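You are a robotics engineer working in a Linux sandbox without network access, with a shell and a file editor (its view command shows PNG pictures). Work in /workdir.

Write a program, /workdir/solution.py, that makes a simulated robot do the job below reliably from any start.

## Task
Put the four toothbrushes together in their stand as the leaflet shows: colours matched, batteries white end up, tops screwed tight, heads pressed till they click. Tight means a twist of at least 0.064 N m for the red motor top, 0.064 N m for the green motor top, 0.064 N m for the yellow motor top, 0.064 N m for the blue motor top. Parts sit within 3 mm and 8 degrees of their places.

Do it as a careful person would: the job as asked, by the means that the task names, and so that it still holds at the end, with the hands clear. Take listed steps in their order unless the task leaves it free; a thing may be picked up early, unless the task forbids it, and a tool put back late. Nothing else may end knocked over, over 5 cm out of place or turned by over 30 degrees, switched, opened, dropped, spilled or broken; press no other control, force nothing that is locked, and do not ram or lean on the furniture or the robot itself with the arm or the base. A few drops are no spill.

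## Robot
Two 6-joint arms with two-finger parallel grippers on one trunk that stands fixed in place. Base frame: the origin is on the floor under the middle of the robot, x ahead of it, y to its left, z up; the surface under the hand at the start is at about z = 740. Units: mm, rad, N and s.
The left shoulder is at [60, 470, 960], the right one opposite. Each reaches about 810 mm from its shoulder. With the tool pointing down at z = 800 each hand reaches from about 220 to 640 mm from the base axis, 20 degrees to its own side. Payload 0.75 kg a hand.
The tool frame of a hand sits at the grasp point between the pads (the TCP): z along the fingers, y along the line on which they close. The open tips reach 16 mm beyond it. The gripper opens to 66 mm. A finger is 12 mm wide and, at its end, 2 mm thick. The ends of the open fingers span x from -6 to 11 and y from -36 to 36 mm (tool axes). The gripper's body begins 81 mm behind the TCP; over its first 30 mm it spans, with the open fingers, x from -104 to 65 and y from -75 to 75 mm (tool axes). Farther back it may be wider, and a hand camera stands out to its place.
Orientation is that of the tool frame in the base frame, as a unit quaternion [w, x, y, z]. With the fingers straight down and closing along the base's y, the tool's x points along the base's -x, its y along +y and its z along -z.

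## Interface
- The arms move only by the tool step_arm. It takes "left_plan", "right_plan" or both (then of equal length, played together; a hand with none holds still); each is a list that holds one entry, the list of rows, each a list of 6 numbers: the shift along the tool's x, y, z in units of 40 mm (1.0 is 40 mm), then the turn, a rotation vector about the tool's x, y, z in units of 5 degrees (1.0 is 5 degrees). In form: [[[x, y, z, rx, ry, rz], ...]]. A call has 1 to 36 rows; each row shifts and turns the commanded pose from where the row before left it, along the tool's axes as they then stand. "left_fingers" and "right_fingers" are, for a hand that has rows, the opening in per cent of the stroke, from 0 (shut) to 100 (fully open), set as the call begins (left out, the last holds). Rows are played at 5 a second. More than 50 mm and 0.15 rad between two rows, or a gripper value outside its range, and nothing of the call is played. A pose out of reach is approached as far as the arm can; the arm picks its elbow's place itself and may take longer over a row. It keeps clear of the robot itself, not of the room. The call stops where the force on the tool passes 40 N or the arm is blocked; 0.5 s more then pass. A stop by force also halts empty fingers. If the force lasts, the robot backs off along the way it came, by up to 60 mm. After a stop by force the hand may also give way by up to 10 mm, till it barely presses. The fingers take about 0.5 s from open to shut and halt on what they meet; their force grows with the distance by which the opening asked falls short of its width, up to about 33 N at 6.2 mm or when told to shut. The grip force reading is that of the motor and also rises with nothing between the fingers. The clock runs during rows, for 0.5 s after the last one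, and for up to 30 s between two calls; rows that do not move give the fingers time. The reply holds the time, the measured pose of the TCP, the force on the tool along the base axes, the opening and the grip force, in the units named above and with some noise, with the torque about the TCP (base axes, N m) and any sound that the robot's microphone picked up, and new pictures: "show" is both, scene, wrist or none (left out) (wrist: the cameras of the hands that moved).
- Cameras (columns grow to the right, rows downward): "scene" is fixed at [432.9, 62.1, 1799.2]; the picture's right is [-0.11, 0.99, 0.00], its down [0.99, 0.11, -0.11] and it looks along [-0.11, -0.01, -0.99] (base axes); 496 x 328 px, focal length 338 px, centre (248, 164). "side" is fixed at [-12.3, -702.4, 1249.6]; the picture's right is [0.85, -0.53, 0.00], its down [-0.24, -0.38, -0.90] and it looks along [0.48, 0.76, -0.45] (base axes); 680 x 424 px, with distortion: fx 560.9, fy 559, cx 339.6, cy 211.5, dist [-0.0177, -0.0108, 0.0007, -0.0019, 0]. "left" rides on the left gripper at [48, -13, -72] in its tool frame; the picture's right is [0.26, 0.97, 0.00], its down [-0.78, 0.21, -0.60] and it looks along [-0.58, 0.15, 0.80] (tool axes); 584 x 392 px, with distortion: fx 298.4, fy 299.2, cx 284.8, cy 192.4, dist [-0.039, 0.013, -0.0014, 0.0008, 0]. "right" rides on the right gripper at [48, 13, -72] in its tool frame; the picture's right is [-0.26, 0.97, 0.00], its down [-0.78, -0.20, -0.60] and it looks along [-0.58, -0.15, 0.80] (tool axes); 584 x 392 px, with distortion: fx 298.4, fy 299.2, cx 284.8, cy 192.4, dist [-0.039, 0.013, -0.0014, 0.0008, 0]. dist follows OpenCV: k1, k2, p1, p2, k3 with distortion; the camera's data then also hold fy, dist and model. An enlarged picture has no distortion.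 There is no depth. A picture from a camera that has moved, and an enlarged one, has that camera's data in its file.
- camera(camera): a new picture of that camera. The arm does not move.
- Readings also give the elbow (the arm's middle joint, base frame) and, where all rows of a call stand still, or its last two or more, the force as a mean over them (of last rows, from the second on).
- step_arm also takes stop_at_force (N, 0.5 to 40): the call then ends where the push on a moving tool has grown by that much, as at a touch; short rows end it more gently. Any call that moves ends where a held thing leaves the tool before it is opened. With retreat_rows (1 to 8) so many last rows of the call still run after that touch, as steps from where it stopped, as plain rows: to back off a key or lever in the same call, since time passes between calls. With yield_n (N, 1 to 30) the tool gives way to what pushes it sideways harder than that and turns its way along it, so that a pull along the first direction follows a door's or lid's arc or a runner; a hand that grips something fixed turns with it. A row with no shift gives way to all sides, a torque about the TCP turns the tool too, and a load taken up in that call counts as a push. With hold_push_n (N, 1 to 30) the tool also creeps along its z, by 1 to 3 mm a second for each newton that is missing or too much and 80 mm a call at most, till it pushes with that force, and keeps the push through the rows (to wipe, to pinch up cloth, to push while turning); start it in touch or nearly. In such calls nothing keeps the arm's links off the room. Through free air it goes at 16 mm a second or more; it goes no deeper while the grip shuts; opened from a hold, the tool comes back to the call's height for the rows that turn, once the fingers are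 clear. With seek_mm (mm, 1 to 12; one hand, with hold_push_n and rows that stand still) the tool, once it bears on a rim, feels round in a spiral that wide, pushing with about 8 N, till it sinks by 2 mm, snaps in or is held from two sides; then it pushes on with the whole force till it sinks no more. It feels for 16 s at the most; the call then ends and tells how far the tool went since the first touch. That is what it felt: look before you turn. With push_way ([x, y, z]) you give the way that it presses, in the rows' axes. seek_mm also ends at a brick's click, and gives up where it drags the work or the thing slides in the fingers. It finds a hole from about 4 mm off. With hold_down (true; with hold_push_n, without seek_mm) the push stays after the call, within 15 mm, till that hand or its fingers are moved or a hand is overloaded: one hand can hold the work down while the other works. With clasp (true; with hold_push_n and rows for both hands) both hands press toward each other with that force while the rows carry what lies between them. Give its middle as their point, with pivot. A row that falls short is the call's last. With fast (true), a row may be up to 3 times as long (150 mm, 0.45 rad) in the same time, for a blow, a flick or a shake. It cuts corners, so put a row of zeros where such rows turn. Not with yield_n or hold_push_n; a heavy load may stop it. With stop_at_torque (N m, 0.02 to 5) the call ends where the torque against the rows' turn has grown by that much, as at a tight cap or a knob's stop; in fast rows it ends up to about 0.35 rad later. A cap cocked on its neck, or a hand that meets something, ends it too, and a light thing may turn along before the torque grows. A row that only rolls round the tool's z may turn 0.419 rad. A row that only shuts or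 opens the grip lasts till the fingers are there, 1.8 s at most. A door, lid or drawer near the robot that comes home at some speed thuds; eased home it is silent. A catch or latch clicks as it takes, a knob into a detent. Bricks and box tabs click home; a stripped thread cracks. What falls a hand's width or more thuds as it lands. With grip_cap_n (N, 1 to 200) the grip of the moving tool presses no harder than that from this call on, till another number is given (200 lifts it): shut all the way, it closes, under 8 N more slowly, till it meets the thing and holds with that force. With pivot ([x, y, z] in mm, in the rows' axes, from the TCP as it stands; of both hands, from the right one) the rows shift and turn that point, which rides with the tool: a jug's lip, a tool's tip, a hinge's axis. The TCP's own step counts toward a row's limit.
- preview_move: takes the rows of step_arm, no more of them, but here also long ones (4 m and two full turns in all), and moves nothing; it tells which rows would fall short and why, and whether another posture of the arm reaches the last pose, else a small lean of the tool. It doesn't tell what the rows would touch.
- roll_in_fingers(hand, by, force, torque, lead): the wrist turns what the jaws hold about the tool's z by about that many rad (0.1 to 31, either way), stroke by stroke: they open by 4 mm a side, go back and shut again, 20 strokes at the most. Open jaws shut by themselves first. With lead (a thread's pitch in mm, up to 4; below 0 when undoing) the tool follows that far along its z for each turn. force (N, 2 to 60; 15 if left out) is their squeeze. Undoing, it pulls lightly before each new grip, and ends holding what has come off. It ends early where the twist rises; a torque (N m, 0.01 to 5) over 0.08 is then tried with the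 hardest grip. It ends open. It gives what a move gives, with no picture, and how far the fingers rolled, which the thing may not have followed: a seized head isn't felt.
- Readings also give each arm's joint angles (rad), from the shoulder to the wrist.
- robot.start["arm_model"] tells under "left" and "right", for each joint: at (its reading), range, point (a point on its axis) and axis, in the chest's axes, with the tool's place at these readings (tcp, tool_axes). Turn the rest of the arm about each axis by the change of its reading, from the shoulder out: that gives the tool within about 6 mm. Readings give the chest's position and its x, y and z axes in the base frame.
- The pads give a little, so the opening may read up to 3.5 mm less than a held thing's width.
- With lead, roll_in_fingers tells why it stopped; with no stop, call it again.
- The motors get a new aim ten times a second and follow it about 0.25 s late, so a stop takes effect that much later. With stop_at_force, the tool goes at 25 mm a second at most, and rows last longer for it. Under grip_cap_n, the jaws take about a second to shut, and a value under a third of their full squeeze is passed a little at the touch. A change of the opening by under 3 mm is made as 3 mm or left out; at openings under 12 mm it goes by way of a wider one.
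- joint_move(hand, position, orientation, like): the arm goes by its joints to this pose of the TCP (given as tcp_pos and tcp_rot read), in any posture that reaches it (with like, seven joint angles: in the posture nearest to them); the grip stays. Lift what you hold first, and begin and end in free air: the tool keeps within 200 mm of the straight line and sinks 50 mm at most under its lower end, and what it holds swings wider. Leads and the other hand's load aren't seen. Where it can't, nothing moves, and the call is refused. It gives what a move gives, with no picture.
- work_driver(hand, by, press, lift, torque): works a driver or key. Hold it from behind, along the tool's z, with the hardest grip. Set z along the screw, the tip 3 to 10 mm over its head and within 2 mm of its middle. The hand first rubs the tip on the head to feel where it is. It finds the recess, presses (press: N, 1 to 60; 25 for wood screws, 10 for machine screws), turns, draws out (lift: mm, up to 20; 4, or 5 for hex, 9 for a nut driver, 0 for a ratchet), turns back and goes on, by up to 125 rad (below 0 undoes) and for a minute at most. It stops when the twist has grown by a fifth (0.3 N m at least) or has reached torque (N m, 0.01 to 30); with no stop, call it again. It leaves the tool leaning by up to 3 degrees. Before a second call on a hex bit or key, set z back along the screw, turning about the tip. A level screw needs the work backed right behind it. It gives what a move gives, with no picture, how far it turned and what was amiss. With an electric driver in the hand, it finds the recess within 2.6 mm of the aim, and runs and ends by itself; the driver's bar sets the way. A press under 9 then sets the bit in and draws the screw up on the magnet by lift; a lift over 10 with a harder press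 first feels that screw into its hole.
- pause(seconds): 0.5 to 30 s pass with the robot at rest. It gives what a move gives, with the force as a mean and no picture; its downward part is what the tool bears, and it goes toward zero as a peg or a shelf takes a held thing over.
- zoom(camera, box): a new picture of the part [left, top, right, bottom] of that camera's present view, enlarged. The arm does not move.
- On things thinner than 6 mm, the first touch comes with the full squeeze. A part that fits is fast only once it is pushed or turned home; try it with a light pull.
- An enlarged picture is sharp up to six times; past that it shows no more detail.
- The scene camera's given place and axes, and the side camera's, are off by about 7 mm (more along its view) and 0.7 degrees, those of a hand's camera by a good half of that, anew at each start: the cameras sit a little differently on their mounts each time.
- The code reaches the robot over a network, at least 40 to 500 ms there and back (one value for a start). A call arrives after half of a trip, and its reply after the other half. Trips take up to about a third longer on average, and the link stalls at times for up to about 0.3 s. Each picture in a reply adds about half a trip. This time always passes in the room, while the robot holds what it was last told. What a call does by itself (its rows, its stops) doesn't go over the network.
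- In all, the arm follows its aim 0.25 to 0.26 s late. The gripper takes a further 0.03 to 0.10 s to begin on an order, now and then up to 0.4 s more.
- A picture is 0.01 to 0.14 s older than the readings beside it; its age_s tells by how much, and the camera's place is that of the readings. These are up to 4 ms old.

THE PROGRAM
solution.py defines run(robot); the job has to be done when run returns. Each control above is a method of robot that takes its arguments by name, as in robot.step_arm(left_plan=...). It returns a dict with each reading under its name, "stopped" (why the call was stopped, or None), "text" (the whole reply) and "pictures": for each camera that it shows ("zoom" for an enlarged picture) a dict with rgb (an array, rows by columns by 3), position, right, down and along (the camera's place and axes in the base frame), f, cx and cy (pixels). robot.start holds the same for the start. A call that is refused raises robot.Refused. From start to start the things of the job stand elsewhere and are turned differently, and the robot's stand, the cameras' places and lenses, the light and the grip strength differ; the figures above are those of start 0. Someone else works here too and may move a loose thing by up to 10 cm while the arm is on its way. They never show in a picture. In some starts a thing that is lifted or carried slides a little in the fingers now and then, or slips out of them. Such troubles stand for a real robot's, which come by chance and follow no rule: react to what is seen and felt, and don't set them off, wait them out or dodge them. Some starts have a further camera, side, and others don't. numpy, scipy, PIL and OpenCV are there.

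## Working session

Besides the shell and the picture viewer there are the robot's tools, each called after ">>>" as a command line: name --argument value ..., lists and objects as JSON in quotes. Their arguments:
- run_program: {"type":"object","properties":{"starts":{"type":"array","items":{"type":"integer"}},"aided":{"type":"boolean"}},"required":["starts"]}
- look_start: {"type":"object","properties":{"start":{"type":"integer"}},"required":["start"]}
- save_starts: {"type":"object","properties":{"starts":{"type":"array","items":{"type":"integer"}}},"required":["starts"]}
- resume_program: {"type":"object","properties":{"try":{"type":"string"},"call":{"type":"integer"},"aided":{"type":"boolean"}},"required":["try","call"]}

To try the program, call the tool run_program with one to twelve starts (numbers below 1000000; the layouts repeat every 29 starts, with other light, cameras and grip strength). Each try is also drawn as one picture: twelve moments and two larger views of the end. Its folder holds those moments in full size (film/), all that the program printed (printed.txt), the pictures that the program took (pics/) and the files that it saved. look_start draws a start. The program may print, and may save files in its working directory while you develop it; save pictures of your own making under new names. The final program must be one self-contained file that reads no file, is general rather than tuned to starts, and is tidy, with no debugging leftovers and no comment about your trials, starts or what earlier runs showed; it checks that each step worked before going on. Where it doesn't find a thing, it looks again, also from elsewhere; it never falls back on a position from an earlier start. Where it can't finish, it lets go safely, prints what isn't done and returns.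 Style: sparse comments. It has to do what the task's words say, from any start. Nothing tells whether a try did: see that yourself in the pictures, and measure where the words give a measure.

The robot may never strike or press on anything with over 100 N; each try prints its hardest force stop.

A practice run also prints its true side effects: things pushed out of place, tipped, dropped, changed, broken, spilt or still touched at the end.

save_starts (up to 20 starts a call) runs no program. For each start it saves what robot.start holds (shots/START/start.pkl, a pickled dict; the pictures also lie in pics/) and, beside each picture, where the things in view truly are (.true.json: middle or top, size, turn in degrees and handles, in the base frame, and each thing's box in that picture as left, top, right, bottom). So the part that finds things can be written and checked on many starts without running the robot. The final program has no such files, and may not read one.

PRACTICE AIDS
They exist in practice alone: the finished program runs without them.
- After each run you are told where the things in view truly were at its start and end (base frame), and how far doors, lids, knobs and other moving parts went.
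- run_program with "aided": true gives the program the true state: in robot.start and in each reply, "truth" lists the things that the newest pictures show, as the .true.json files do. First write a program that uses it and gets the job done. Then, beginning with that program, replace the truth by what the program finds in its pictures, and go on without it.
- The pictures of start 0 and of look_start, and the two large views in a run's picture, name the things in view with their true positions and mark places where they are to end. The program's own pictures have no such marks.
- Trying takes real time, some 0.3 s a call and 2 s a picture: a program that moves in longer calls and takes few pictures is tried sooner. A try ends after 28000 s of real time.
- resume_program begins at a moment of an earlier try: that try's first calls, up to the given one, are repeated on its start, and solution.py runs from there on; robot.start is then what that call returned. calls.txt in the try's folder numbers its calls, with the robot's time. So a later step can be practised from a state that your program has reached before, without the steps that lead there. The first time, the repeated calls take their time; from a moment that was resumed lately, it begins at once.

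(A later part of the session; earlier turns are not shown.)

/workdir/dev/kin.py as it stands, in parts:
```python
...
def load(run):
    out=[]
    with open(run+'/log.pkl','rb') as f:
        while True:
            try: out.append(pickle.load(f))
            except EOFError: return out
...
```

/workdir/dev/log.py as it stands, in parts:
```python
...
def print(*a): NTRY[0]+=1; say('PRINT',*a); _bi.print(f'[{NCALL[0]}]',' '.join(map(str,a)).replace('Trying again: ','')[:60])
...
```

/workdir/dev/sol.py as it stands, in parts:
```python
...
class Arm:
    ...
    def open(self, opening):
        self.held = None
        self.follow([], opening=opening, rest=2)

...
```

>>> run_program --starts '[188,189,190,191,192,193,194,195,196,197,198,199]'

```text
start 188: the program ran to its end; ended at 2395 s after 929 calls; force stops 0; side effects: none; picture: runs/045_start188/film.png
truly, at the start (base frame, mm): red brush handle middle [607.0, 308.0, 780.0], turned 175.0 degrees; purple battery middle [355.0, 249.0, 775.0], turned 44.0 degrees; red name ring middle [294.0, 340.0, 744.0], turned 99.0 degrees; green brush handle middle [455.0, 303.0, 790.0], turned -90.0 degrees; purple battery middle [276.0, 29.0, 747.0], turned 88.0 degrees; green name ring middle [310.0, -102.0, 754.0], turned -107.0 degrees; yellow brush handle middle [455.0, -227.0, 790.0], turned -90.0 degrees; purple battery middle [383.0, -330.0, 765.0], turned -67.0 degrees; yellow name ring middle [379.0, -257.0, 754.0], turned -9.0 degrees; blue brush handle middle [455.0, -287.0, 790.0], turned -90.0 degrees; purple battery middle [275.0, -3.0, 747.0], turned -90.0 degrees; blue name ring middle [354.0, -116.0, 754.0], turned 51.0 degrees; red motor top middle [587.0, 291.0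, 753.0], turned -164.0 degrees; white brush head middle [513.0, 183.0, 784.0], turned -90.0 degrees; green motor top middle [459.0, 226.0, 763.0], turned -84.0 degrees; white brush head middle [513.0, 243.0, 784.0], turned -90.0 degrees
truly, at the end (base frame, mm): red brush handle middle [434.0, 103.0, 798.0], turned 28.0 degrees; red name ring middle [434.0, 103.0, 889.0], turned -55.0 degrees; green brush handle middle [434.0, 41.0, 798.0], turned 57.0 degrees; green name ring middle [434.0, 42.0, 889.0], turned -93.0 degrees; yellow brush handle middle [434.0, -22.0, 798.0], turned -176.0 degrees; purple battery middle [435.0, -84.0, 821.0], turned 77.0 degrees; yellow name ring middle [434.0, -21.0, 889.0], turned -82.0 degrees; blue brush handle middle [435.0, -84.0, 798.0], turned -62.0 degrees; blue name ring middle [435.0, -85.0, 889.0], turned 117.0 degrees; red motor top middle [434.0, 103.0, 868.0], turned 175.0 degrees; white brush head middle [433.0, 41.0, 928.0], turned -90.0 degrees; green motor top middle [434.0, 41.0, 868.0], turned 8.0 degrees; white brush head middle [433.0, 103.0, 928.0], turned -90.0 degrees; yellow motor top middle [434.0, -22.0, 868.0], turned 73.0 degrees; white brush head middle [432.0, -21.0, 928.0], turned -89.0 degrees; blue motor top middle [435.0, -84.0, 868.0], turned 164.0 degrees
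Trying again: stopped in row 12 (left hand): the held thing left the tool; the commanded pose is now the measured one.
All four toothbrushes are put together.

start 189: the program ran to its end; ended at 2088 s after 932 calls; force stops 0; side effects: none; picture: runs/045_start189/film.png
truly, at the start (base frame, mm): red brush handle middle [644.0, 264.0, 780.0], turned -111.0 degrees; purple battery middle [320.0, 208.0, 747.0], turned 89.0 degrees; red name ring middle [447.0, 327.0, 754.0], turned -5.0 degrees; green brush handle middle [502.0, 288.0, 790.0], turned 35.0 degrees; purple battery middle [358.0, 68.0, 775.0], turned -45.0 degrees; green name ring middle [361.0, 5.0, 754.0], turned 76.0 degrees; yellow brush handle middle [616.0, -251.0, 780.0], turned -76.0 degrees; purple battery middle [414.0, -297.0, 775.0], turned 133.0 degrees; yellow name ring middle [410.0, -180.0, 754.0], turned 171.0 degrees; blue brush handle middle [505.0, -287.0, 790.0], turned -90.0 degrees; purple battery middle [343.0, -246.0, 765.0], turned -60.0 degrees; blue name ring middle [373.0, -324.0, 749.0], turned -108.0 degrees; red motor top middle [564.0, 280.0, 763.0], turned 1.0 degrees; white brush head middle [563.0, 183.0, 784.0], turned -90.0 degrees; green motor top middle [506.0, 233.0, 763.0], turned 8.0 degrees; white brush head middle [563.0, 243.0, 784.0], turned -90.0 degrees
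truly, at the end (base frame, mm): red brush handle middle [486.0, 103.0, 798.0], turned 88.0 degrees; purple battery middle [487.0, 103.0, 821.0], turned 136.0 degrees; red name ring middle [486.0, 103.0, 889.0], turned 121.0 degrees; green brush handle middle [486.0, 41.0, 798.0], turned -114.0 degrees; purple battery middle [487.0, 41.0, 821.0], turned 128.0 degrees; green name ring middle [486.0, 41.0, 889.0], turned 26.0 degrees; yellow brush handle middle [486.0, -22.0, 798.0], turned -66.0 degrees; purple battery middle [485.0, -83.0, 821.0], turned -177.0 degrees; yellow name ring middle [486.0, -23.0, 889.0], turned 124.0 degrees; blue brush handle middle [485.0, -83.0, 798.0], turned 158.0 degrees; purple battery middle [486.0, -22.0, 821.0], turned 106.0 degrees; blue name ring middle [485.0, -83.0, 889.0], turned 25.0 degrees; red motor top middle [486.0, 103.0, 868.0], turned 45.0 degrees; white brush head middle [485.0, 41.0, 927.0], turned -92.0 degrees; green motor top middle [486.0, 41.0, 868.0], turned 86.0 degrees; white brush head middle [485.0, 103.0, 928.0], turned -88.0 degrees
All four toothbrushes are put together.

start 190: the program ran to its end; ended at 2093 s after 962 calls; force stops 0; side effects: pj top was pushed out of place; picture: runs/045_start190/film.png
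truly, at the start (base frame, mm): red brush handle middle [638.0, 249.0, 780.0], turned -129.0 degrees; purple battery middle [382.0, 266.0, 775.0], turned 53.0 degrees; red name ring middle [375.0, 323.0, 754.0], turned -60.0 degrees; green brush handle middle [509.0, 388.0, 753.0], turned -177.0 degrees; purple battery middle [378.0, 54.0, 775.0], turned -103.0 degrees; green name ring middle [417.0, 244.0, 754.0], turned 0.0 degrees; yellow brush handle middle [513.0, -306.0, 790.0], turned 3.0 degrees; purple battery middle [469.0, -260.0, 775.0], turned 128.0 degrees; yellow name ring middle [399.0, -183.0, 754.0], turned 8.0 degrees; blue brush handle middle [572.0, -297.0, 790.0], turned -115.0 degrees; purple battery middle [343.0, -230.0, 765.0], turned -147.0 degrees; blue name ring middle [342.0, 70.0, 744.0], turned 26.0 degrees; red motor top middle [558.0, 347.0, 759.0], turned 159.0 degrees; white brush head middle [563.0, 183.0, 784.0], turned -90.0 degrees; green motor top middle [662.0, 332.0, 753.0], turned 58.0 degrees; white brush head middle [563.0, 243.0, 784.0], turned -90.0 degrees
truly, at the end (base frame, mm): red brush handle middle [485.0, 102.0, 798.0], turned 86.0 degrees; purple battery middle [485.0, 102.0, 821.0], turned 60.0 degrees; red name ring middle [484.0, 102.0, 889.0], turned 139.0 degrees; green brush handle middle [485.0, 40.0, 798.0], turned 66.0 degrees; purple battery middle [485.0, 40.0, 821.0], turned -162.0 degrees; green name ring middle [486.0, 40.0, 889.0], turned -93.0 degrees; yellow brush handle middle [484.0, -21.0, 798.0], turned 60.0 degrees; purple battery middle [484.0, -84.0, 821.0], turned 143.0 degrees; yellow name ring middle [484.0, -21.0, 889.0], turned 138.0 degrees; blue brush handle middle [484.0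, -84.0, 798.0], turned 154.0 degrees; purple battery middle [484.0, -22.0, 821.0], turned -72.0 degrees; blue name ring middle [484.0, -85.0, 889.0], turned 44.0 degrees; red motor top middle [485.0, 102.0, 868.0], turned -33.0 degrees; white brush head middle [484.0, 40.0, 927.0], turned -91.0 degrees; green motor top middle [485.0, 40.0, 868.0], turned 44.0 degrees; white brush head middle [483.0, 102.0, 927.0], turned -91.0 degrees
All four toothbrushes are put together.

start 191: the program ran to its end; ended at 2070 s after 903 calls; force stops 0; side effects: none; picture: runs/045_start191/film.png
truly, at the start (base frame, mm): red brush handle middle [515.0, 349.0, 780.0], turned -93.0 degrees; purple battery middle [324.0, 55.0, 747.0], turned -88.0 degrees; red name ring middle [377.0, 346.0, 744.0], turned -96.0 degrees; green brush handle middle [636.0, 274.0, 780.0], turned -61.0 degrees; purple battery middle [342.0, 163.0, 765.0], turned 162.0 degrees; green name ring middle [447.0, 303.0, 754.0], turned -21.0 degrees; yellow brush handle middle [517.0, -221.0, 790.0], turned -157.0 degrees; purple battery middle [380.0, 1.0, 775.0], turned -111.0 degrees; yellow name ring middle [430.0, -283.0, 754.0], turned 79.0 degrees; blue brush handle middle [510.0, -300.0, 790.0], turned -145.0 degrees; purple battery middle [393.0, -280.0, 775.0], turned -91.0 degrees; blue name ring middle [369.0, -54.0, 754.0], turned -117.0 degrees; red motor top middle [627.0, 352.0, 753.0], turned -144.0 degrees; white brush head middle [563.0, 183.0, 784.0], turned -90.0 degrees; green motor top middle [505.0, 183.0, 790.0], turned -90.0 degrees; white brush head middle [563.0, 243.0, 784.0], turned -90.0 degrees
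truly, at the end (base frame, mm): red brush handle middle [485.0, 102.0, 798.0], turned 22.0 degrees; purple battery middle [486.0, 40.0, 821.0], turned -75.0 degrees; red name ring middle [486.0, 102.0, 889.0], turned -39.0 degrees; green brush handle middle [486.0, 40.0, 798.0], turned 124.0 degrees; purple battery middle [485.0, 102.0, 821.0], turned -141.0 degrees; green name ring middle [485.0, 41.0, 889.0], turned 76.0 degrees; yellow brush handle middle [485.0, -23.0, 798.0], turned 177.0 degrees; purple battery middle [486.0, -23.0, 821.0], turned 124.0 degrees; yellow name ring middle [485.0, -23.0, 889.0], turned -116.0 degrees; blue brush handle middle [486.0, -85.0, 798.0], turned -165.0 degrees; purple battery middle [485.0, -85.0, 821.0], turned 102.0 degrees; blue name ring middle [486.0, -85.0, 889.0], turned -136.0 degrees; red motor top middle [485.0, 102.0, 868.0], turned -77.0 degrees; white brush head middle [484.0, 40.0, 927.0], turned -90.0 degrees; green motor top middle [486.0, 40.0, 868.0], turned 128.0 degrees; white brush head middle [484.0, 102.0, 928.0], turned -91.0 degrees
All four toothbrushes are put together.

start 192: the program ran to its end; ended at 2470 s after 1098 calls; force stops 0; side effects: none; picture: runs/045_start192/film.png
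truly, at the start (base frame, mm): red brush handle middle [505.0, 243.0, 790.0], turned -90.0 degrees; purple battery middle [320.0, 129.0, 747.0], turned -90.0 degrees; red name ring middle [338.0, 227.0, 744.0], turned 10.0 degrees; green brush handle middle [505.0, 303.0, 790.0], turned -90.0 degrees; purple battery middle [372.0, 159.0, 775.0], turned -172.0 degrees; green name ring middle [371.0, 287.0, 754.0], turned -112.0 degrees; yellow brush handle middle [634.0, -332.0, 753.0], turned -98.0 degrees; purple battery middle [364.0, -10.0, 775.0], turned 45.0 degrees; yellow name ring middle [357.0, -295.0, 754.0], turned 87.0 degrees; blue brush handle middle [658.0, -243.0, 780.0], turned -154.0 degrees; purple battery middle [391.0, -315.0, 775.0], turned 178.0 degrees; blue name ring middle [374.0, 41.0, 754.0], turned -3.0 degrees; red motor top middle [565.0, 303.0, 790.0], turned -90.0 degrees; white brush head middle [563.0, 183.0, 784.0], turned -90.0 degrees; green motor top middle [505.0, 183.0, 790.0], turned -90.0 degrees; white brush head middle [563.0, 243.0, 784.0], turned -90.0 degrees
truly, at the end (base frame, mm): red brush handle middle [485.0, 102.0, 798.0], turned -171.0 degrees; purple battery middle [485.0, 41.0, 821.0], turned -161.0 degrees; red name ring middle [485.0, 101.0, 889.0], turned -25.0 degrees; green brush handle middle [485.0, 41.0, 798.0], turned -118.0 degrees; purple battery middle [485.0, 102.0, 821.0], turned 146.0 degrees; green name ring middle [486.0, 41.0, 889.0], turned -3.0 degrees; yellow brush handle middle [485.0, -22.0, 798.0], turned -130.0 degrees; purple battery middle [485.0, -23.0, 821.0], turned -108.0 degrees; yellow name ring middle [486.0, -22.0, 889.0], turned -30.0 degrees; blue brush handle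 middle [486.0, -83.0, 798.0], turned 94.0 degrees; purple battery middle [485.0, -83.0, 821.0], turned -72.0 degrees; blue name ring middle [486.0, -83.0, 889.0], turned -20.0 degrees; red motor top middle [485.0, 102.0, 868.0], turned 180.0 degrees; white brush head middle [484.0, 41.0, 928.0], turned -91.0 degrees; green motor top middle [485.0, 41.0, 868.0], turned 66.0 degrees; white brush head middle [483.0, 102.0, 927.0], turned -89.0 degrees
Trying again: stopped in row 8 (left hand): the held thing left the tool; the commanded pose is now the measured one.
All four toothbrushes are put together.

start 193: the program ran to its end; ended at 2125 s after 849 calls; force stops 0; side effects: none; picture: runs/045_start193/film.png
truly, at the start (base frame, mm): red brush handle middle [566.0, 318.0, 780.0], turned -97.0 degrees; purple battery middle [270.0, 129.0, 747.0], turned -90.0 degrees; red name ring middle [357.0, 357.0, 754.0], turned -154.0 degrees; green brush handle middle [458.0, 250.0, 790.0], turned 65.0 degrees; purple battery middle [307.0, -19.0, 775.0], turned -70.0 degrees; green name ring middle [336.0, 396.0, 744.0], turned 171.0 degrees; yellow brush handle middle [472.0, -167.0, 790.0], turned 56.0 degrees; purple battery middle [331.0, 22.0, 775.0], turned -175.0 degrees; yellow name ring middle [325.0, -212.0, 754.0], turned 42.0 degrees; blue brush handle middle [455.0, -237.0, 790.0], turned -90.0 degrees; purple battery middle [276.0, -112.0, 747.0], turned 92.0 degrees; blue name ring middle [387.0, -218.0, 754.0], turned 103.0 degrees; red motor top middle [515.0, 353.0, 790.0], turned -90.0 degrees; white brush head middle [513.0, 233.0, 784.0], turned -90.0 degrees; green motor top middle [593.0, 366.0, 753.0], turned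 117.0 degrees; white brush head middle [513.0, 293.0, 784.0], turned -90.0 degrees
truly, at the end (base frame, mm): red brush handle middle [438.0, 152.0, 798.0], turned 97.0 degrees; red name ring middle [437.0, 153.0, 889.0], turned -176.0 degrees; green brush handle middle [438.0, 92.0, 798.0], turned -89.0 degrees; purple battery middle [438.0, 30.0, 821.0], turned -111.0 degrees; green name ring middle [438.0, 92.0, 889.0], turned -135.0 degrees; yellow brush handle middle [438.0, 30.0, 798.0], turned 75.0 degrees; purple battery middle [437.0, 92.0, 821.0], turned 106.0 degrees; yellow name ring middle [438.0, 30.0, 889.0], turned -84.0 degrees; blue brush handle middle [438.0, -32.0, 798.0], turned 155.0 degrees; purple battery middle [438.0, -32.0, 821.0], turned -115.0 degrees; blue name ring middle [437.0, -33.0, 889.0], turned -108.0 degrees; red motor top middle [438.0, 152.0, 868.0], turned 178.0 degrees; white brush head middle [436.0, 92.0, 927.0], turned -90.0 degrees; green motor top middle [438.0, 92.0, 868.0], turned 60.0 degrees; white brush head middle [436.0, 152.0, 928.0], turned -90.0 degrees; yellow motor top middle [438.0, 30.0, 868.0], turned 81.0 degrees
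All four toothbrushes are put together.

start 194: the program ran to its end; ended at 2116 s after 981 calls; force stops 0; side effects: none; picture: runs/045_start194/film.png
truly, at the start (base frame, mm): red brush handle middle [505.0, 243.0, 790.0], turned -90.0 degrees; purple battery middle [393.0, -84.0, 775.0], turned 143.0 degrees; red name ring middle [423.0, 241.0, 754.0], turned -157.0 degrees; green brush handle middle [505.0, 303.0, 790.0], turned -90.0 degrees; purple battery middle [366.0, 91.0, 775.0], turned 47.0 degrees; green name ring middle [348.0, 140.0, 749.0], turned 63.0 degrees; yellow brush handle middle [505.0, -227.0, 790.0], turned -90.0 degrees; purple battery middle [347.0, 2.0, 765.0], turned 128.0 degrees; yellow name ring middle [380.0, -307.0, 754.0], turned -107.0 degrees; blue brush handle middle [645.0, -306.0, 780.0], turned 22.0 degrees; purple battery middle [328.0, -176.0, 747.0], turned -88.0 degrees; blue name ring middle [374.0, 51.0, 754.0], turned 130.0 degrees; red motor top middle [653.0, 310.0, 753.0], turned 44.0 degrees; white brush head middle [563.0, 183.0, 784.0], turned -90.0 degrees; green motor top middle [609.0, 250.0, 758.0], turned -24.0 degrees; white brush head middle [563.0, 243.0, 784.0], turned -90.0 degrees
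truly, at the end (base frame, mm): red brush handle middle [486.0, 101.0, 798.0], turned 52.0 degrees; purple battery middle [484.0, -23.0, 821.0], turned 91.0 degrees; red name ring middle [486.0, 102.0, 889.0], turned 128.0 degrees; green brush handle middle [486.0, 41.0, 798.0], turned 36.0 degrees; purple battery middle [486.0, 102.0, 821.0], turned -55.0 degrees; green name ring middle [486.0, 41.0, 889.0], turned -162.0 degrees; yellow brush handle middle [484.0, -23.0, 798.0], turned 148.0 degrees; purple battery middle [486.0, 41.0, 821.0], turned 126.0 degrees; yellow name ring middle [484.0, -24.0, 889.0], turned 144.0 degrees; blue brush handle middle [486.0, -84.0, 798.0], turned -54.0 degrees; purple battery middle [485.0, -84.0, 821.0], turned 44.0 degrees; blue name ring middle [485.0, -84.0, 889.0], turned 106.0 degrees; red motor top middle [486.0, 101.0, 868.0], turned -5.0 degrees; white brush head middle [485.0, 41.0, 927.0], turned -90.0 degrees; green motor top middle [486.0, 41.0, 868.0], turned 81.0 degrees; white brush head middle [485.0, 101.0, 928.0], turned -86.0 degrees
All four toothbrushes are put together.

start 195: the program ran to its end; ended at 2234 s after 1013 calls; force stops 0; side effects: none; picture: runs/045_start195/film.png
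truly, at the start (base frame, mm): red brush handle middle [516.0, 232.0, 790.0], turned -74.0 degrees; purple battery middle [379.0, 76.0, 775.0], turned 126.0 degrees; red name ring middle [401.0, 161.0, 754.0], turned 72.0 degrees; green brush handle middle [652.0, 339.0, 780.0], turned 124.0 degrees; purple battery middle [344.0, 108.0, 765.0], turned 50.0 degrees; green name ring middle [340.0, 287.0, 744.0], turned 105.0 degrees; yellow brush handle middle [509.0, -241.0, 790.0], turned -176.0 degrees; purple battery middle [321.0, -154.0, 747.0], turned 87.0 degrees; yellow name ring middle [341.0, -58.0, 748.0], turned -100.0 degrees; blue brush handle middle [637.0, -236.0, 780.0], turned -97.0 degrees; purple battery middle [431.0, -202.0, 775.0], turned 160.0 degrees; blue name ring middle [404.0, -298.0, 754.0], turned 100.0 degrees; red motor top middle [632.0, 281.0, 753.0], turned -41.0 degrees; white brush head middle [563.0, 183.0, 784.0], turned -90.0 degrees; green motor top middle [505.0, 183.0, 790.0], turned -90.0 degrees; white brush head middle [563.0, 243.0, 784.0], turned -90.0 degrees
truly, at the end (base frame, mm): red brush handle middle [485.0, 103.0, 798.0], turned 71.0 degrees; purple battery middle [485.0, 41.0, 821.0], turned -36.0 degrees; red name ring middle [485.0, 103.0, 889.0], turned 127.0 degrees; green brush handle middle [485.0, 41.0, 798.0], turned 3.0 degrees; purple battery middle [484.0, 103.0, 821.0], turned -66.0 degrees; green name ring middle [486.0, 41.0, 889.0], turned 37.0 degrees; yellow brush handle middle [484.0, -21.0, 798.0], turned -127.0 degrees; purple battery middle [484.0, -20.0, 821.0], turned -135.0 degrees; yellow name ring middle [485.0, -21.0, 889.0], turned 15.0 degrees; blue brush handle middle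 [485.0, -82.0, 798.0], turned -176.0 degrees; purple battery middle [486.0, -82.0, 821.0], turned -12.0 degrees; blue name ring middle [485.0, -83.0, 889.0], turned -28.0 degrees; red motor top middle [485.0, 103.0, 868.0], turned 84.0 degrees; white brush head middle [484.0, 41.0, 927.0], turned -90.0 degrees; green motor top middle [485.0, 41.0, 868.0], turned -142.0 degrees; white brush head middle [483.0, 103.0, 928.0], turned -89.0 degrees
All four toothbrushes are put together.

start 196: the program ran to its end; ended at 1974 s after 904 calls; force stops 0; side effects: none; picture: runs/045_start196/film.png
truly, at the start (base frame, mm): red brush handle middle [662.0, 319.0, 780.0], turned -107.0 degrees; purple battery middle [322.0, 283.0, 747.0], turned -90.0 degrees; red name ring middle [367.0, 83.0, 754.0], turned -16.0 degrees; green brush handle middle [615.0, 350.0, 780.0], turned 79.0 degrees; purple battery middle [346.0, 170.0, 765.0], turned -138.0 degrees; green name ring middle [341.0, 230.0, 744.0], turned -118.0 degrees; yellow brush handle middle [505.0, -227.0, 790.0], turned -90.0 degrees; purple battery middle [342.0, -66.0, 765.0], turned 99.0 degrees; yellow name ring middle [399.0, -107.0, 754.0], turned -103.0 degrees; blue brush handle middle [610.0, -280.0, 780.0], turned -165.0 degrees; purple battery middle [457.0, -300.0, 775.0], turned -32.0 degrees; blue name ring middle [370.0, -247.0, 754.0], turned 166.0 degrees; red motor top middle [625.0, 299.0, 753.0], turned 43.0 degrees; white brush head middle [563.0, 183.0, 784.0], turned -90.0 degrees; green motor top middle [499.0, 278.0, 763.0], turned -103.0 degrees; white brush head middle [563.0, 243.0, 784.0], turned -90.0 degrees
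truly, at the end (base frame, mm): red brush handle middle [486.0, 102.0, 798.0], turned 118.0 degrees; purple battery middle [486.0, 102.0, 821.0], turned -21.0 degrees; red name ring middle [486.0, 103.0, 889.0], turned 64.0 degrees; green brush handle middle [485.0, 40.0, 798.0], turned -11.0 degrees; purple battery middle [485.0, 40.0, 821.0], turned -124.0 degrees; green name ring middle [485.0, 40.0, 889.0], turned 171.0 degrees; yellow brush handle middle [485.0, -22.0, 798.0], turned -94.0 degrees; purple battery middle [485.0, -22.0, 821.0], turned -85.0 degrees; yellow name ring middle [485.0, -22.0, 889.0], turned -8.0 degrees; blue brush handle middle [485.0, -84.0, 798.0], turned 64.0 degrees; purple battery middle [485.0, -84.0, 821.0], turned -18.0 degrees; blue name ring middle [485.0, -84.0, 889.0], turned 27.0 degrees; red motor top middle [486.0, 102.0, 868.0], turned -123.0 degrees; white brush head middle [484.0, 40.0, 927.0], turned -90.0 degrees; green motor top middle [485.0, 40.0, 868.0], turned 92.0 degrees; white brush head middle [484.0, 102.0, 927.0], turned -89.0 degrees
All four toothbrushes are put together.

start 197: the program ran to its end; ended at 2352 s after 920 calls; force stops 0; side effects: none; picture: runs/045_start197/film.png
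truly, at the start (base frame, mm): red brush handle middle [505.0, 243.0, 790.0], turned -90.0 degrees; purple battery middle [437.0, 346.0, 765.0], turned -146.0 degrees; red name ring middle [360.0, -13.0, 754.0], turned -78.0 degrees; green brush handle middle [621.0, 332.0, 780.0], turned -93.0 degrees; purple battery middle [366.0, 326.0, 775.0], turned 114.0 degrees; green name ring middle [412.0, 281.0, 754.0], turned 3.0 degrees; yellow brush handle middle [505.0, -227.0, 790.0], turned -90.0 degrees; purple battery middle [495.0, -285.0, 775.0], turned -27.0 degrees; yellow name ring middle [334.0, -312.0, 744.0], turned -44.0 degrees; blue brush handle middle [628.0, -266.0, 780.0], turned 105.0 degrees; purple battery middle [372.0, 93.0, 775.0], turned -57.0 degrees; blue name ring middle [460.0, -282.0, 754.0], turned -16.0 degrees; red motor top middle [545.0, 348.0, 753.0], turned 87.0 degrees; white brush head middle [563.0, 183.0, 784.0], turned -90.0 degrees; green motor top middle [505.0, 183.0, 790.0], turned -90.0 degrees; white brush head middle [563.0, 243.0, 784.0], turned -90.0 degrees
truly, at the end (base frame, mm): red brush handle middle [485.0, 103.0, 798.0], turned 131.0 degrees; purple battery middle [484.0, 103.0, 821.0], turned -100.0 degrees; red name ring middle [485.0, 103.0, 889.0], turned -51.0 degrees; green brush handle middle [486.0, 42.0, 798.0], turned 128.0 degrees; purple battery middle [486.0, 42.0, 821.0], turned -160.0 degrees; green name ring middle [486.0, 42.0, 889.0], turned 112.0 degrees; yellow brush handle middle [484.0, -21.0, 798.0], turned 171.0 degrees; purple battery middle [486.0, -83.0, 821.0], turned 180.0 degrees; yellow name ring middle [484.0, -21.0, 889.0], turned 132.0 degrees; blue brush handle middle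 [486.0, -83.0, 798.0], turned 35.0 degrees; purple battery middle [484.0, -21.0, 821.0], turned 138.0 degrees; blue name ring middle [485.0, -83.0, 889.0], turned -152.0 degrees; red motor top middle [485.0, 103.0, 868.0], turned 9.0 degrees; white brush head middle [484.0, 42.0, 927.0], turned -90.0 degrees; green motor top middle [486.0, 42.0, 868.0], turned 153.0 degrees; white brush head middle [483.0, 103.0, 928.0], turned -88.0 degrees
All four toothbrushes are put together.

start 198: the program ran to its end; ended at 2399 s after 1017 calls; force stops 0; side effects: none; picture: runs/045_start198/film.png
truly, at the start (base frame, mm): red brush handle middle [505.0, 243.0, 790.0], turned -90.0 degrees; purple battery middle [358.0, -111.0, 775.0], turned 28.0 degrees; red name ring middle [470.0, 318.0, 754.0], turned -102.0 degrees; green brush handle middle [610.0, 263.0, 780.0], turned 121.0 degrees; purple battery middle [389.0, 303.0, 775.0], turned -108.0 degrees; green name ring middle [436.0, 322.0, 754.0], turned 13.0 degrees; yellow brush handle middle [560.0, -261.0, 790.0], turned -83.0 degrees; purple battery middle [358.0, 61.0, 775.0], turned 9.0 degrees; yellow name ring middle [361.0, -297.0, 754.0], turned 9.0 degrees; blue brush handle middle [505.0, -287.0, 790.0], turned -90.0 degrees; purple battery middle [457.0, -297.0, 775.0], turned -105.0 degrees; blue name ring middle [377.0, -191.0, 754.0], turned 90.0 degrees; red motor top middle [608.0, 359.0, 753.0], turned 68.0 degrees; white brush head middle [563.0, 183.0, 784.0], turned -90.0 degrees; green motor top middle [520.0, 298.0, 763.0], turned 129.0 degrees; white brush head middle [563.0, 243.0, 784.0], turned -90.0 degrees
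truly, at the end (base frame, mm): red brush handle middle [484.0, 104.0, 798.0], turned 130.0 degrees; purple battery middle [484.0, -21.0, 821.0], turned -113.0 degrees; red name ring middle [483.0, 104.0, 889.0], turned 76.0 degrees; green brush handle middle [485.0, 42.0, 798.0], turned -117.0 degrees; purple battery middle [484.0, 104.0, 821.0], turned -119.0 degrees; green name ring middle [484.0, 42.0, 889.0], turned 121.0 degrees; yellow brush handle middle [484.0, -21.0, 798.0], turned -169.0 degrees; purple battery middle [485.0, 41.0, 821.0], turned -51.0 degrees; yellow name ring middle [484.0, -21.0, 889.0], turned -124.0 degrees; blue brush handle middle [485.0, -82.0, 798.0], turned 154.0 degrees; purple battery middle [485.0, -82.0, 821.0], turned -33.0 degrees; blue name ring middle [485.0, -82.0, 889.0], turned -39.0 degrees; red motor top middle [484.0, 104.0, 868.0], turned 152.0 degrees; white brush head middle [483.0, 42.0, 927.0], turned -91.0 degrees; green motor top middle [485.0, 42.0, 868.0], turned 60.0 degrees; white brush head middle [482.0, 104.0, 928.0], turned -90.0 degrees
All four toothbrushes are put together.

start 199: the program ran to its end; ended at 2417 s after 1016 calls; force stops 0; side effects: none; picture: runs/045_start199/film.png
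truly, at the start (base frame, mm): red brush handle middle [505.0, 243.0, 790.0], turned -90.0 degrees; purple battery middle [373.0, -14.0, 775.0], turned 134.0 degrees; red name ring middle [404.0, 117.0, 754.0], turned -65.0 degrees; green brush handle middle [505.0, 303.0, 790.0], turned -90.0 degrees; purple battery middle [345.0, 151.0, 765.0], turned -39.0 degrees; green name ring middle [447.0, 316.0, 754.0], turned -131.0 degrees; yellow brush handle middle [505.0, -227.0, 790.0], turned -90.0 degrees; purple battery middle [327.0, -188.0, 747.0], turned 90.0 degrees; yellow name ring middle [368.0, -331.0, 748.0], turned 7.0 degrees; blue brush handle middle [641.0, -329.0, 753.0], turned -95.0 degrees; purple battery middle [327.0, -274.0, 747.0], turned 90.0 degrees; blue name ring middle [398.0, -78.0, 754.0], turned 32.0 degrees; red motor top middle [635.0, 270.0, 753.0], turned -85.0 degrees; white brush head middle [563.0, 183.0, 784.0], turned -90.0 degrees; green motor top middle [505.0, 183.0, 790.0], turned -90.0 degrees; white brush head middle [563.0, 243.0, 784.0], turned -90.0 degrees
truly, at the end (base frame, mm): red brush handle middle [486.0, 102.0, 798.0], turned 43.0 degrees; purple battery middle [486.0, 40.0, 821.0], turned -5.0 degrees; red name ring middle [486.0, 102.0, 889.0], turned -73.0 degrees; green brush handle middle [486.0, 40.0, 798.0], turned 178.0 degrees; purple battery middle [487.0, 103.0, 821.0], turned -14.0 degrees; green name ring middle [486.0, 40.0, 889.0], turned -30.0 degrees; yellow brush handle middle [487.0, -23.0, 798.0], turned -32.0 degrees; purple battery middle [487.0, -22.0, 821.0], turned -98.0 degrees; yellow name ring middle [486.0, -22.0, 889.0], turned -54.0 degrees; blue brush handle middle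 [487.0, -84.0, 798.0], turned 88.0 degrees; purple battery middle [486.0, -84.0, 821.0], turned 84.0 degrees; blue name ring middle [486.0, -85.0, 889.0], turned -163.0 degrees; red motor top middle [486.0, 102.0, 868.0], turned 48.0 degrees; white brush head middle [484.0, 40.0, 927.0], turned -89.0 degrees; green motor top middle [486.0, 40.0, 868.0], turned 166.0 degrees; white brush head middle [485.0, 102.0, 927.0], turned -89.0 degrees
Trying again: the blue ring has slid too far in the fingers.
All four toothbrushes are put together.
```

View /workdir/runs/045_start190/film.png

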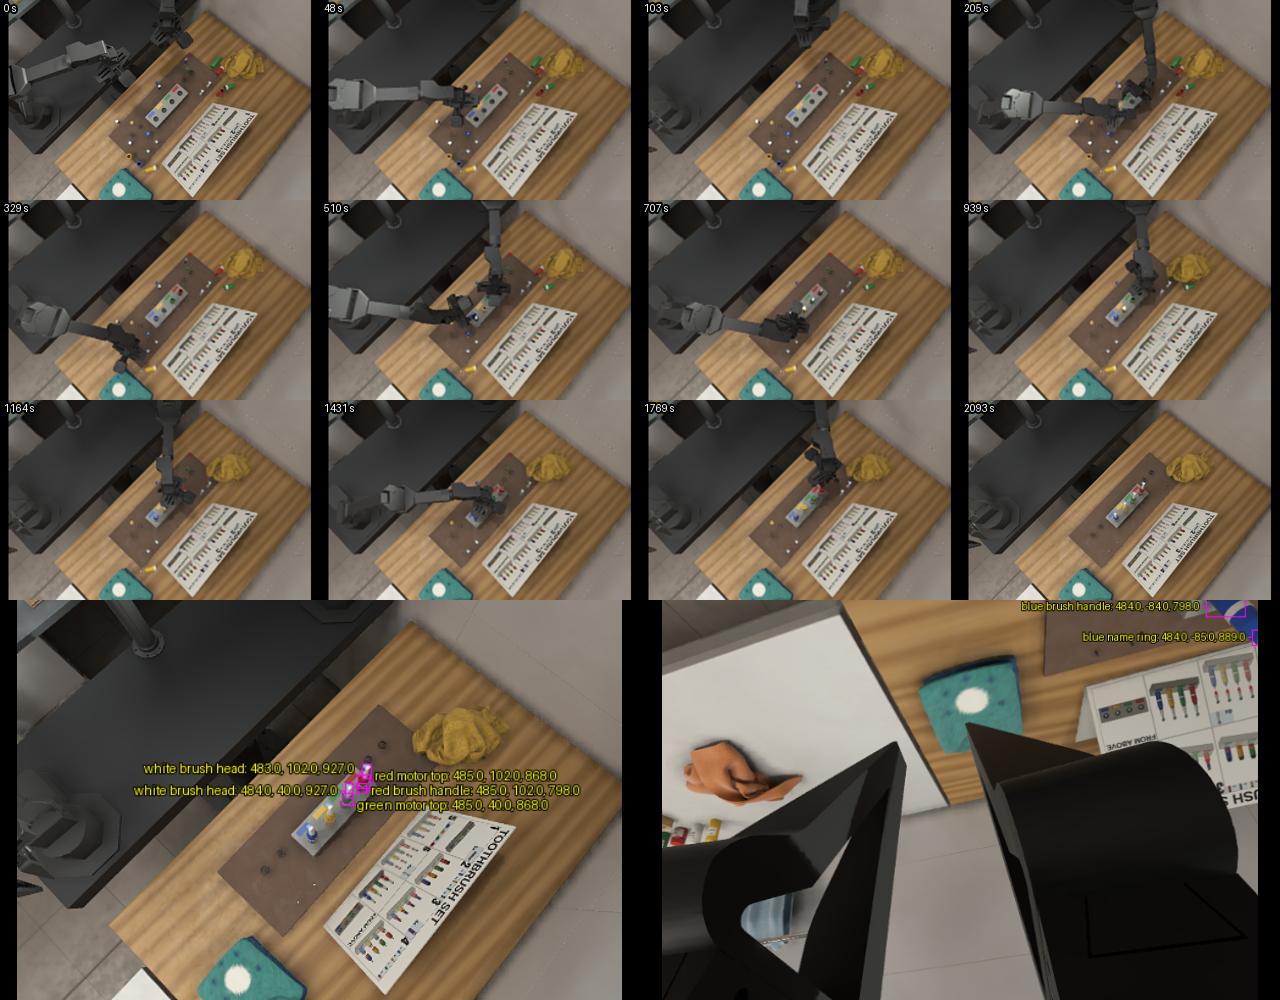

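```bash
cd /workdir; ls runs/045_start190 runs/045_start190/film; ls runs/045_start190/pics | wc -l; ls runs/045_start190/pics | grep -E "scene|side" | head -60; cat runs/045_start190/printed.txt; head -c 1500 runs/045_start190/calls.txt
```

```text
runs/045_start190:
calls.txt
film
film.png
pics
printed.txt
solution.py

runs/045_start190/film:
00_0s.png
01_48s.png
02_103s.png
03_205s.png
04_329s.png
05_510s.png
06_707s.png
07_939s.png
08_1164s.png
09_1431s.png
10_1769s.png
11_2093s.png
444
000_scene.json
000_scene.png
000_side.json
000_side.png
004_scene.json
004_scene.png
054_scene.json
054_scene.png
All four toothbrushes are put together.
1 3.4 s step_arm
2 7.2 s step_arm
3 7.2 s camera
4 7.3 s zoom
5 8.0 s zoom
6 8.1 s zoom
7 8.1 s zoom
8 8.2 s zoom
9 8.3 s zoom
10 12.7 s step_arm
11 15.8 s step_arm
12 20.7 s step_arm
13 23.9 s step_arm
14 29.4 s step_arm
15 35.1 s step_arm
16 40.5 s step_arm
17 45.1 s step_arm
18 48.2 s step_arm
19 53.1 s step_arm
20 56.2 s step_arm
21 61.8 s step_arm
22 67.7 s step_arm
23 70.6 s step_arm
24 73.5 s step_arm
25 77.8 s step_arm
26 80.8 s step_arm
27 83.9 s step_arm
28 87.2 s step_arm
29 91.2 s step_arm
30 95.6 s step_arm
31 98.5 s step_arm
32 102.8 s step_arm
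33 105.9 s step_arm
34 109.0 s step_arm
35 112.5 s step_arm
36 116.3 s step_arm
37 116.4 s camera
38 116.5 s zoom
39 118.6 s zoom
40 118.7 s zoom
41 118.8 s zoom
42 118.8 s zoom
43 118.9 s zoom
44 153.3 s step_arm
45 154.0 s zoom
46 156.8 s step_arm
47 158.5 s step_arm
48 159.6 s step_arm
49 160.5 s step_arm
50 161.5 s step_arm
51 162.6 s step_arm
52 163.6 s step_arm
53 164.9 s step_arm
54 166.4 s step_arm
55 169.6 s step_arm
56 176.1 s step_arm
57 176.2 s camera
58 177.7 s step_arm
59 179.3 s step_arm
60 179.3 s zoom
61 179.4 s zoom
62 180.5 s step_arm
63 181.9 s step_arm
64 187.2 s step_arm
65 204.8 s step_arm
66 207.0 s step_arm
67 208.6 s step_arm
68 208.7 s zoom
69 215.8 s step_arm
70 220.3 s step_arm
71 221.0 s zoom
72 223.6 s step_arm
73 225.3 s step_arm
74 226.3 s step_arm
75 227.3 s step_arm
76 228.4 s step_arm
77 229.5 s step_arm
78 230.9 s step_arm
79 232.3 s step_arm
80 235.3 s step_arm
81 241.1 s step_arm
82 
```

```bash
cd /workdir && python3 - <<'EOF'
import cv2,numpy as np
d='runs/045_start190/film/'
ims=[cv2.imread(d+f) for f in ('00_0s.png','04_329s.png','06_707s.png','07_939s.png','08_1164s.png','11_2093s.png')]
print(ims[0].shape)
h,w=ims[0].shape[:2]
c=[cv2.resize(i[int(h*.1):int(h*.62),int(w*.48):int(w*.92)],(560,436),interpolation=cv2.INTER_CUBIC) for i in ims]
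cv2.imwrite('tmp/m.png',np.vstack([np.hstack(c[:3]),np.hstack(c[3:])]))
EOF
awk '$2>700 && $2<945' runs/045_start190/calls.txt | awk '{printf "%s:%s:%s ",$1,$2,substr($4,1,1)}'; echo; ls runs/045_start190/pics | grep png | tr '\n' ' '; cat runs/045_start190/pics/100*.json | head -60
```

```text
(400, 640, 3)
301:705.9:s 302:706.8:s 303:707.8:s 304:709.1:s 305:715.7:s 306:717.1:s 307:723.6:s 308:724.6:s 309:726.0:s 310:732.5:s 311:733.7:s 312:740.2:s 313:741.2:s 314:742.6:s 315:749.1:s 316:751.1:s 317:757.7:s 318:758.8:s 319:760.5:s 320:767.1:s 321:768.9:s 322:775.5:s 323:776.4:s 324:777.8:s 325:784.4:s 326:785.5:s 327:787.1:s 328:803.6:s 329:805.5:s 330:807.3:s 331:808.3:s 332:809.2:s 333:810.2:s 334:811.6:s 335:812.6:s 336:813.5:s 337:814.5:s 338:815.9:s 339:815.9:z 340:822.4:s 341:823.8:s 342:824.8:s 343:825.7:s 344:827.3:s 345:829.0:s 346:831.6:s 347:833.6:s 348:835.9:s 349:836.9:s 350:837.8:s 351:839.6:s 352:842.6:s 353:844.6:s 354:847.0:s 355:848.0:s 356:849.7:s 357:852.5:s 358:854.5:s 359:854.5:z 360:856.5:s 361:861.7:s 362:862.7:s 363:864.3:s 364:872.8:s 365:877.3:s 366:878.2:z 367:881.1:s 368:882.6:s 369:883.6:s 370:884.7:s 371:886.1:s 372:887.5:s 373:891.8:s 374:898.4:s 375:898.5:c 376:899.8:s 377:901.4:s 378:901.5:z 379:901.6:z 380:902.8:s 381:903.8:s 382:904.9:s 383:905.9:s 384:907.6:s 385:908.6:s 386:909.7:s 387:914.3:s 388:914.3:z 389:914.5:z 390:916.2:s 391:918.0:s 392:918.1:z 393:924.7:s 394:928.9:s 395:930.5:s 396:932.0:s 397:933.4:s 398:936.9:s 399:938.7:s 400:942.7:s 401:943.7:s 
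000_left.png 000_right.png 000_scene.png 000_side.png 004_scene.png 005_zoom.png 006_zoom.png 007_zoom.png 008_zoom.png 009_zoom.png 010_zoom.png 011_left.png 013_left.png 014_left.png 016_left.png 017_left.png 019_left.png 023_right.png 024_right.png 026_right.png 027_right.png 029_right.png 031_right.png 033_right.png 034_right.png 036_right.png 037_right.png 039_right.png 040_right.png 043_left.png 045_left.png 046_left.png 048_left.png 049_left.png 051_left.png 054_scene.png 055_zoom.png 056_zoom.png 057_zoom.png 058_zoom.png 059_zoom.png 060_zoom.png 061_right.png 063_zoom.png 075_left.png 077_right.png 080_zoom.png 081_zoom.png 090_zoom.png 093_left.png 094_zoom.png 1003_left.png 1004_right.png 1006_zoom.png 1007_zoom.png 1024_zoom.png 105_right.png 107_left.png 110_zoom.png 111_zoom.png 118_zoom.png 120_left.png 121_zoom.png 130_right.png 132_left.png 135_zoom.png 136_zoom.png 143_zoom.png 146_right.png 147_zoom.png 157_left.png 158_right.png 162_zoom.png 163_zoom.png 171_zoom.png 174_right.png 175_zoom.png 184_left.png 185_right.png 188_zoom.png 189_zoom.png 198_zoom.png 200_left.png 201_zoom.png 209_right.png 210_left.png 213_zoom.png 214_zoom.png 222_zoom.png 224_left.png 225_zoom.png 226_left.png 227_zoom.png 235_right.png 236_left.png 239_zoom.png 240_zoom.png 247_zoom.png 249_left.png 250_zoom.png 252_right.png 253_zoom.png 263_left.png 264_right.png 267_zoom.png 268_zoom.png 278_zoom.png 280_right.png 281_zoom.png 282_right.png 283_zoom.png 294_left.png 295_right.png 298_zoom.png 299_zoom.png 309_zoom.png 310_zoom.png 318_zoom.png 319_zoom.png 323_zoom.png 325_right.png 375_right.png 385_zoom.png 386_left.png 406_zoom.png 412_left.png 413_zoom.png 422_right.png 423_left.png 426_zoom.png 427_zoom.png 436_zoom.png 437_zoom.png 440_zoom.png 442_left.png 467_left.png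 472_zoom.png 473_right.png 491_zoom.png 498_left.png 499_zoom.png 506_right.png 507_left.png 510_zoom.png 511_zoom.png 517_zoom.png 518_zoom.png 521_zoom.png 523_left.png 586_right.png 594_zoom.png 595_left.png 614_zoom.png 620_right.png 621_zoom.png 622_right.png 623_zoom.png 631_left.png 632_right.png 635_zoom.png 636_zoom.png 642_zoom.png 643_zoom.png 646_zoom.png 648_right.png 757_left.png 766_zoom.png 767_right.png 794_zoom.png 800_right.png 802_zoom.png 815_left.png 816_right.png 818_zoom.png 819_zoom.png 827_zoom.png 829_left.png 830_zoom.png 836_right.png 837_left.png 839_zoom.png 840_zoom.png 847_zoom.png 851_left.png 852_zoom.png 859_right.png 860_left.png 862_zoom.png 863_zoom.png 870_zoom.png 872_right.png 873_zoom.png 884_left.png 885_right.png 887_zoom.png 888_zoom.png 896_zoom.png 898_right.png 899_zoom.png 906_left.png 907_right.png 909_zoom.png 910_zoom.png 925_zoom.png 927_left.png 928_zoom.png 936_right.png 937_left.png 939_zoom.png 940_zoom.png 953_zoom.png 955_left.png 956_zoom.png 964_right.png 965_left.png 967_zoom.png 968_zoom.png 977_zoom.png 978_zoom.png 993_zoom.png 995_right.png 996_zoom.png {"position": [380.3, 189.6, 1011.2], "right": [0.8346, 0.5148, -0.1959], "down": [0.249, -0.0352, 0.9679], "along": [0.4914, -0.8566, -0.1576], "f": 298.4, "cx": 284.8, "cy": 192.4, "fy": 299.2, "dist": [-0.039, 0.013, -0.0014, 0.0008, 0], "model": "radial", "age_s": 0.039}{"position": [409.3, -43.2, 996.4], "right": [-0.1265, 0.9879, 0.0897], "down": [0.4475, -0.0239, 0.894], "along": [0.8853, 0.1533, -0.4391], "f": 298.4, "cx": 284.8, "cy": 192.4, "fy": 299.2, "dist": [-0.039, 0.013, -0.0014, 0.0008, 0], "model": "radial", "age_s": 0.043}{"position": [380.4, 189.5, 1010.9], "right": [0.8344, 0.515, -0.196], "down": [0.2491, -0.0352, 0.9679], "along": [0.4916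, -0.8564, -0.1577], "f": 872.9, "cx": 306.5, "cy": 330.6, "age_s": 0.048}{"position": [408.4, -42.1, 977.2], "right": [-0.0864, 0.9914, 0.0989], "down": [0.4415, -0.0509, 0.8958], "along": [0.8931, 0.121, -0.4333], "f": 333.9, "cx": 311.7, "cy": 206.8, "age_s": 0.049}
```

View /workdir/tmp/m.png

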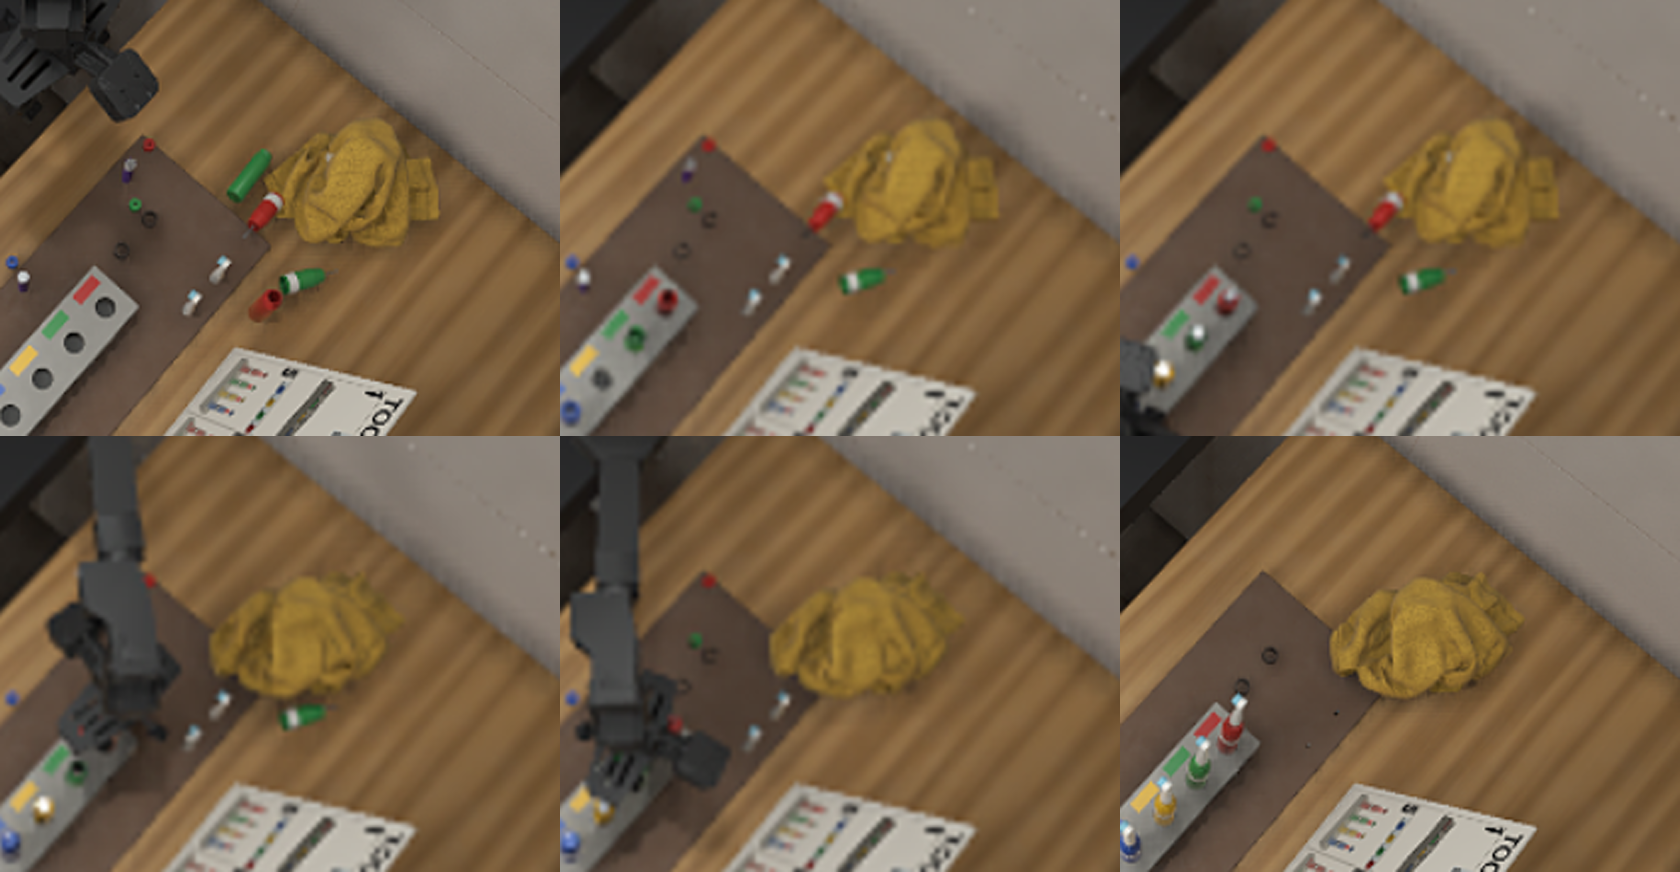

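```bash
cd /workdir && python3 - <<'EOF'
import cv2,numpy as np,json
d='runs/045_start190/pics/'
fs=('386_left','412_left','413_zoom','422_right','423_left','442_left')
c=[]
for f in fs:
    i=cv2.imread(d+f+'.png'); j=json.load(open(d+f+'.json')); print(f,j['position'],j['along'],j['right'])
    c.append(cv2.resize(i,(584,392)))
cv2.imwrite('tmp/m.png',np.vstack([np.hstack(c[:3]),np.hstack(c[3:])]))
EOF
```

```text
386_left [360.9, -34.0, 922.7] [0.9096, -0.3455, -0.2305] [0.3092, 0.9339, -0.1794]
412_left [564.5, 269.6, 868.1] [-0.1217, 0.7179, -0.6854] [-0.9548, -0.2734, -0.1168]
413_zoom [564.6, 269.5, 868.1] [-0.1215, 0.7179, -0.6854] [-0.9548, -0.2733, -0.117]
422_right [377.2, -13.9, 929.7] [0.6899, 0.6157, -0.3806] [-0.6207, 0.7738, 0.1265]
423_left [504.9, 144.7, 989.5] [-0.2151, -0.3743, -0.902] [-0.9748, 0.0265, 0.2214]
442_left [509.8, 62.8, 1004.7] [-0.3389, 0.4793, -0.8096] [-0.8156, -0.5786, -0.0011]
```

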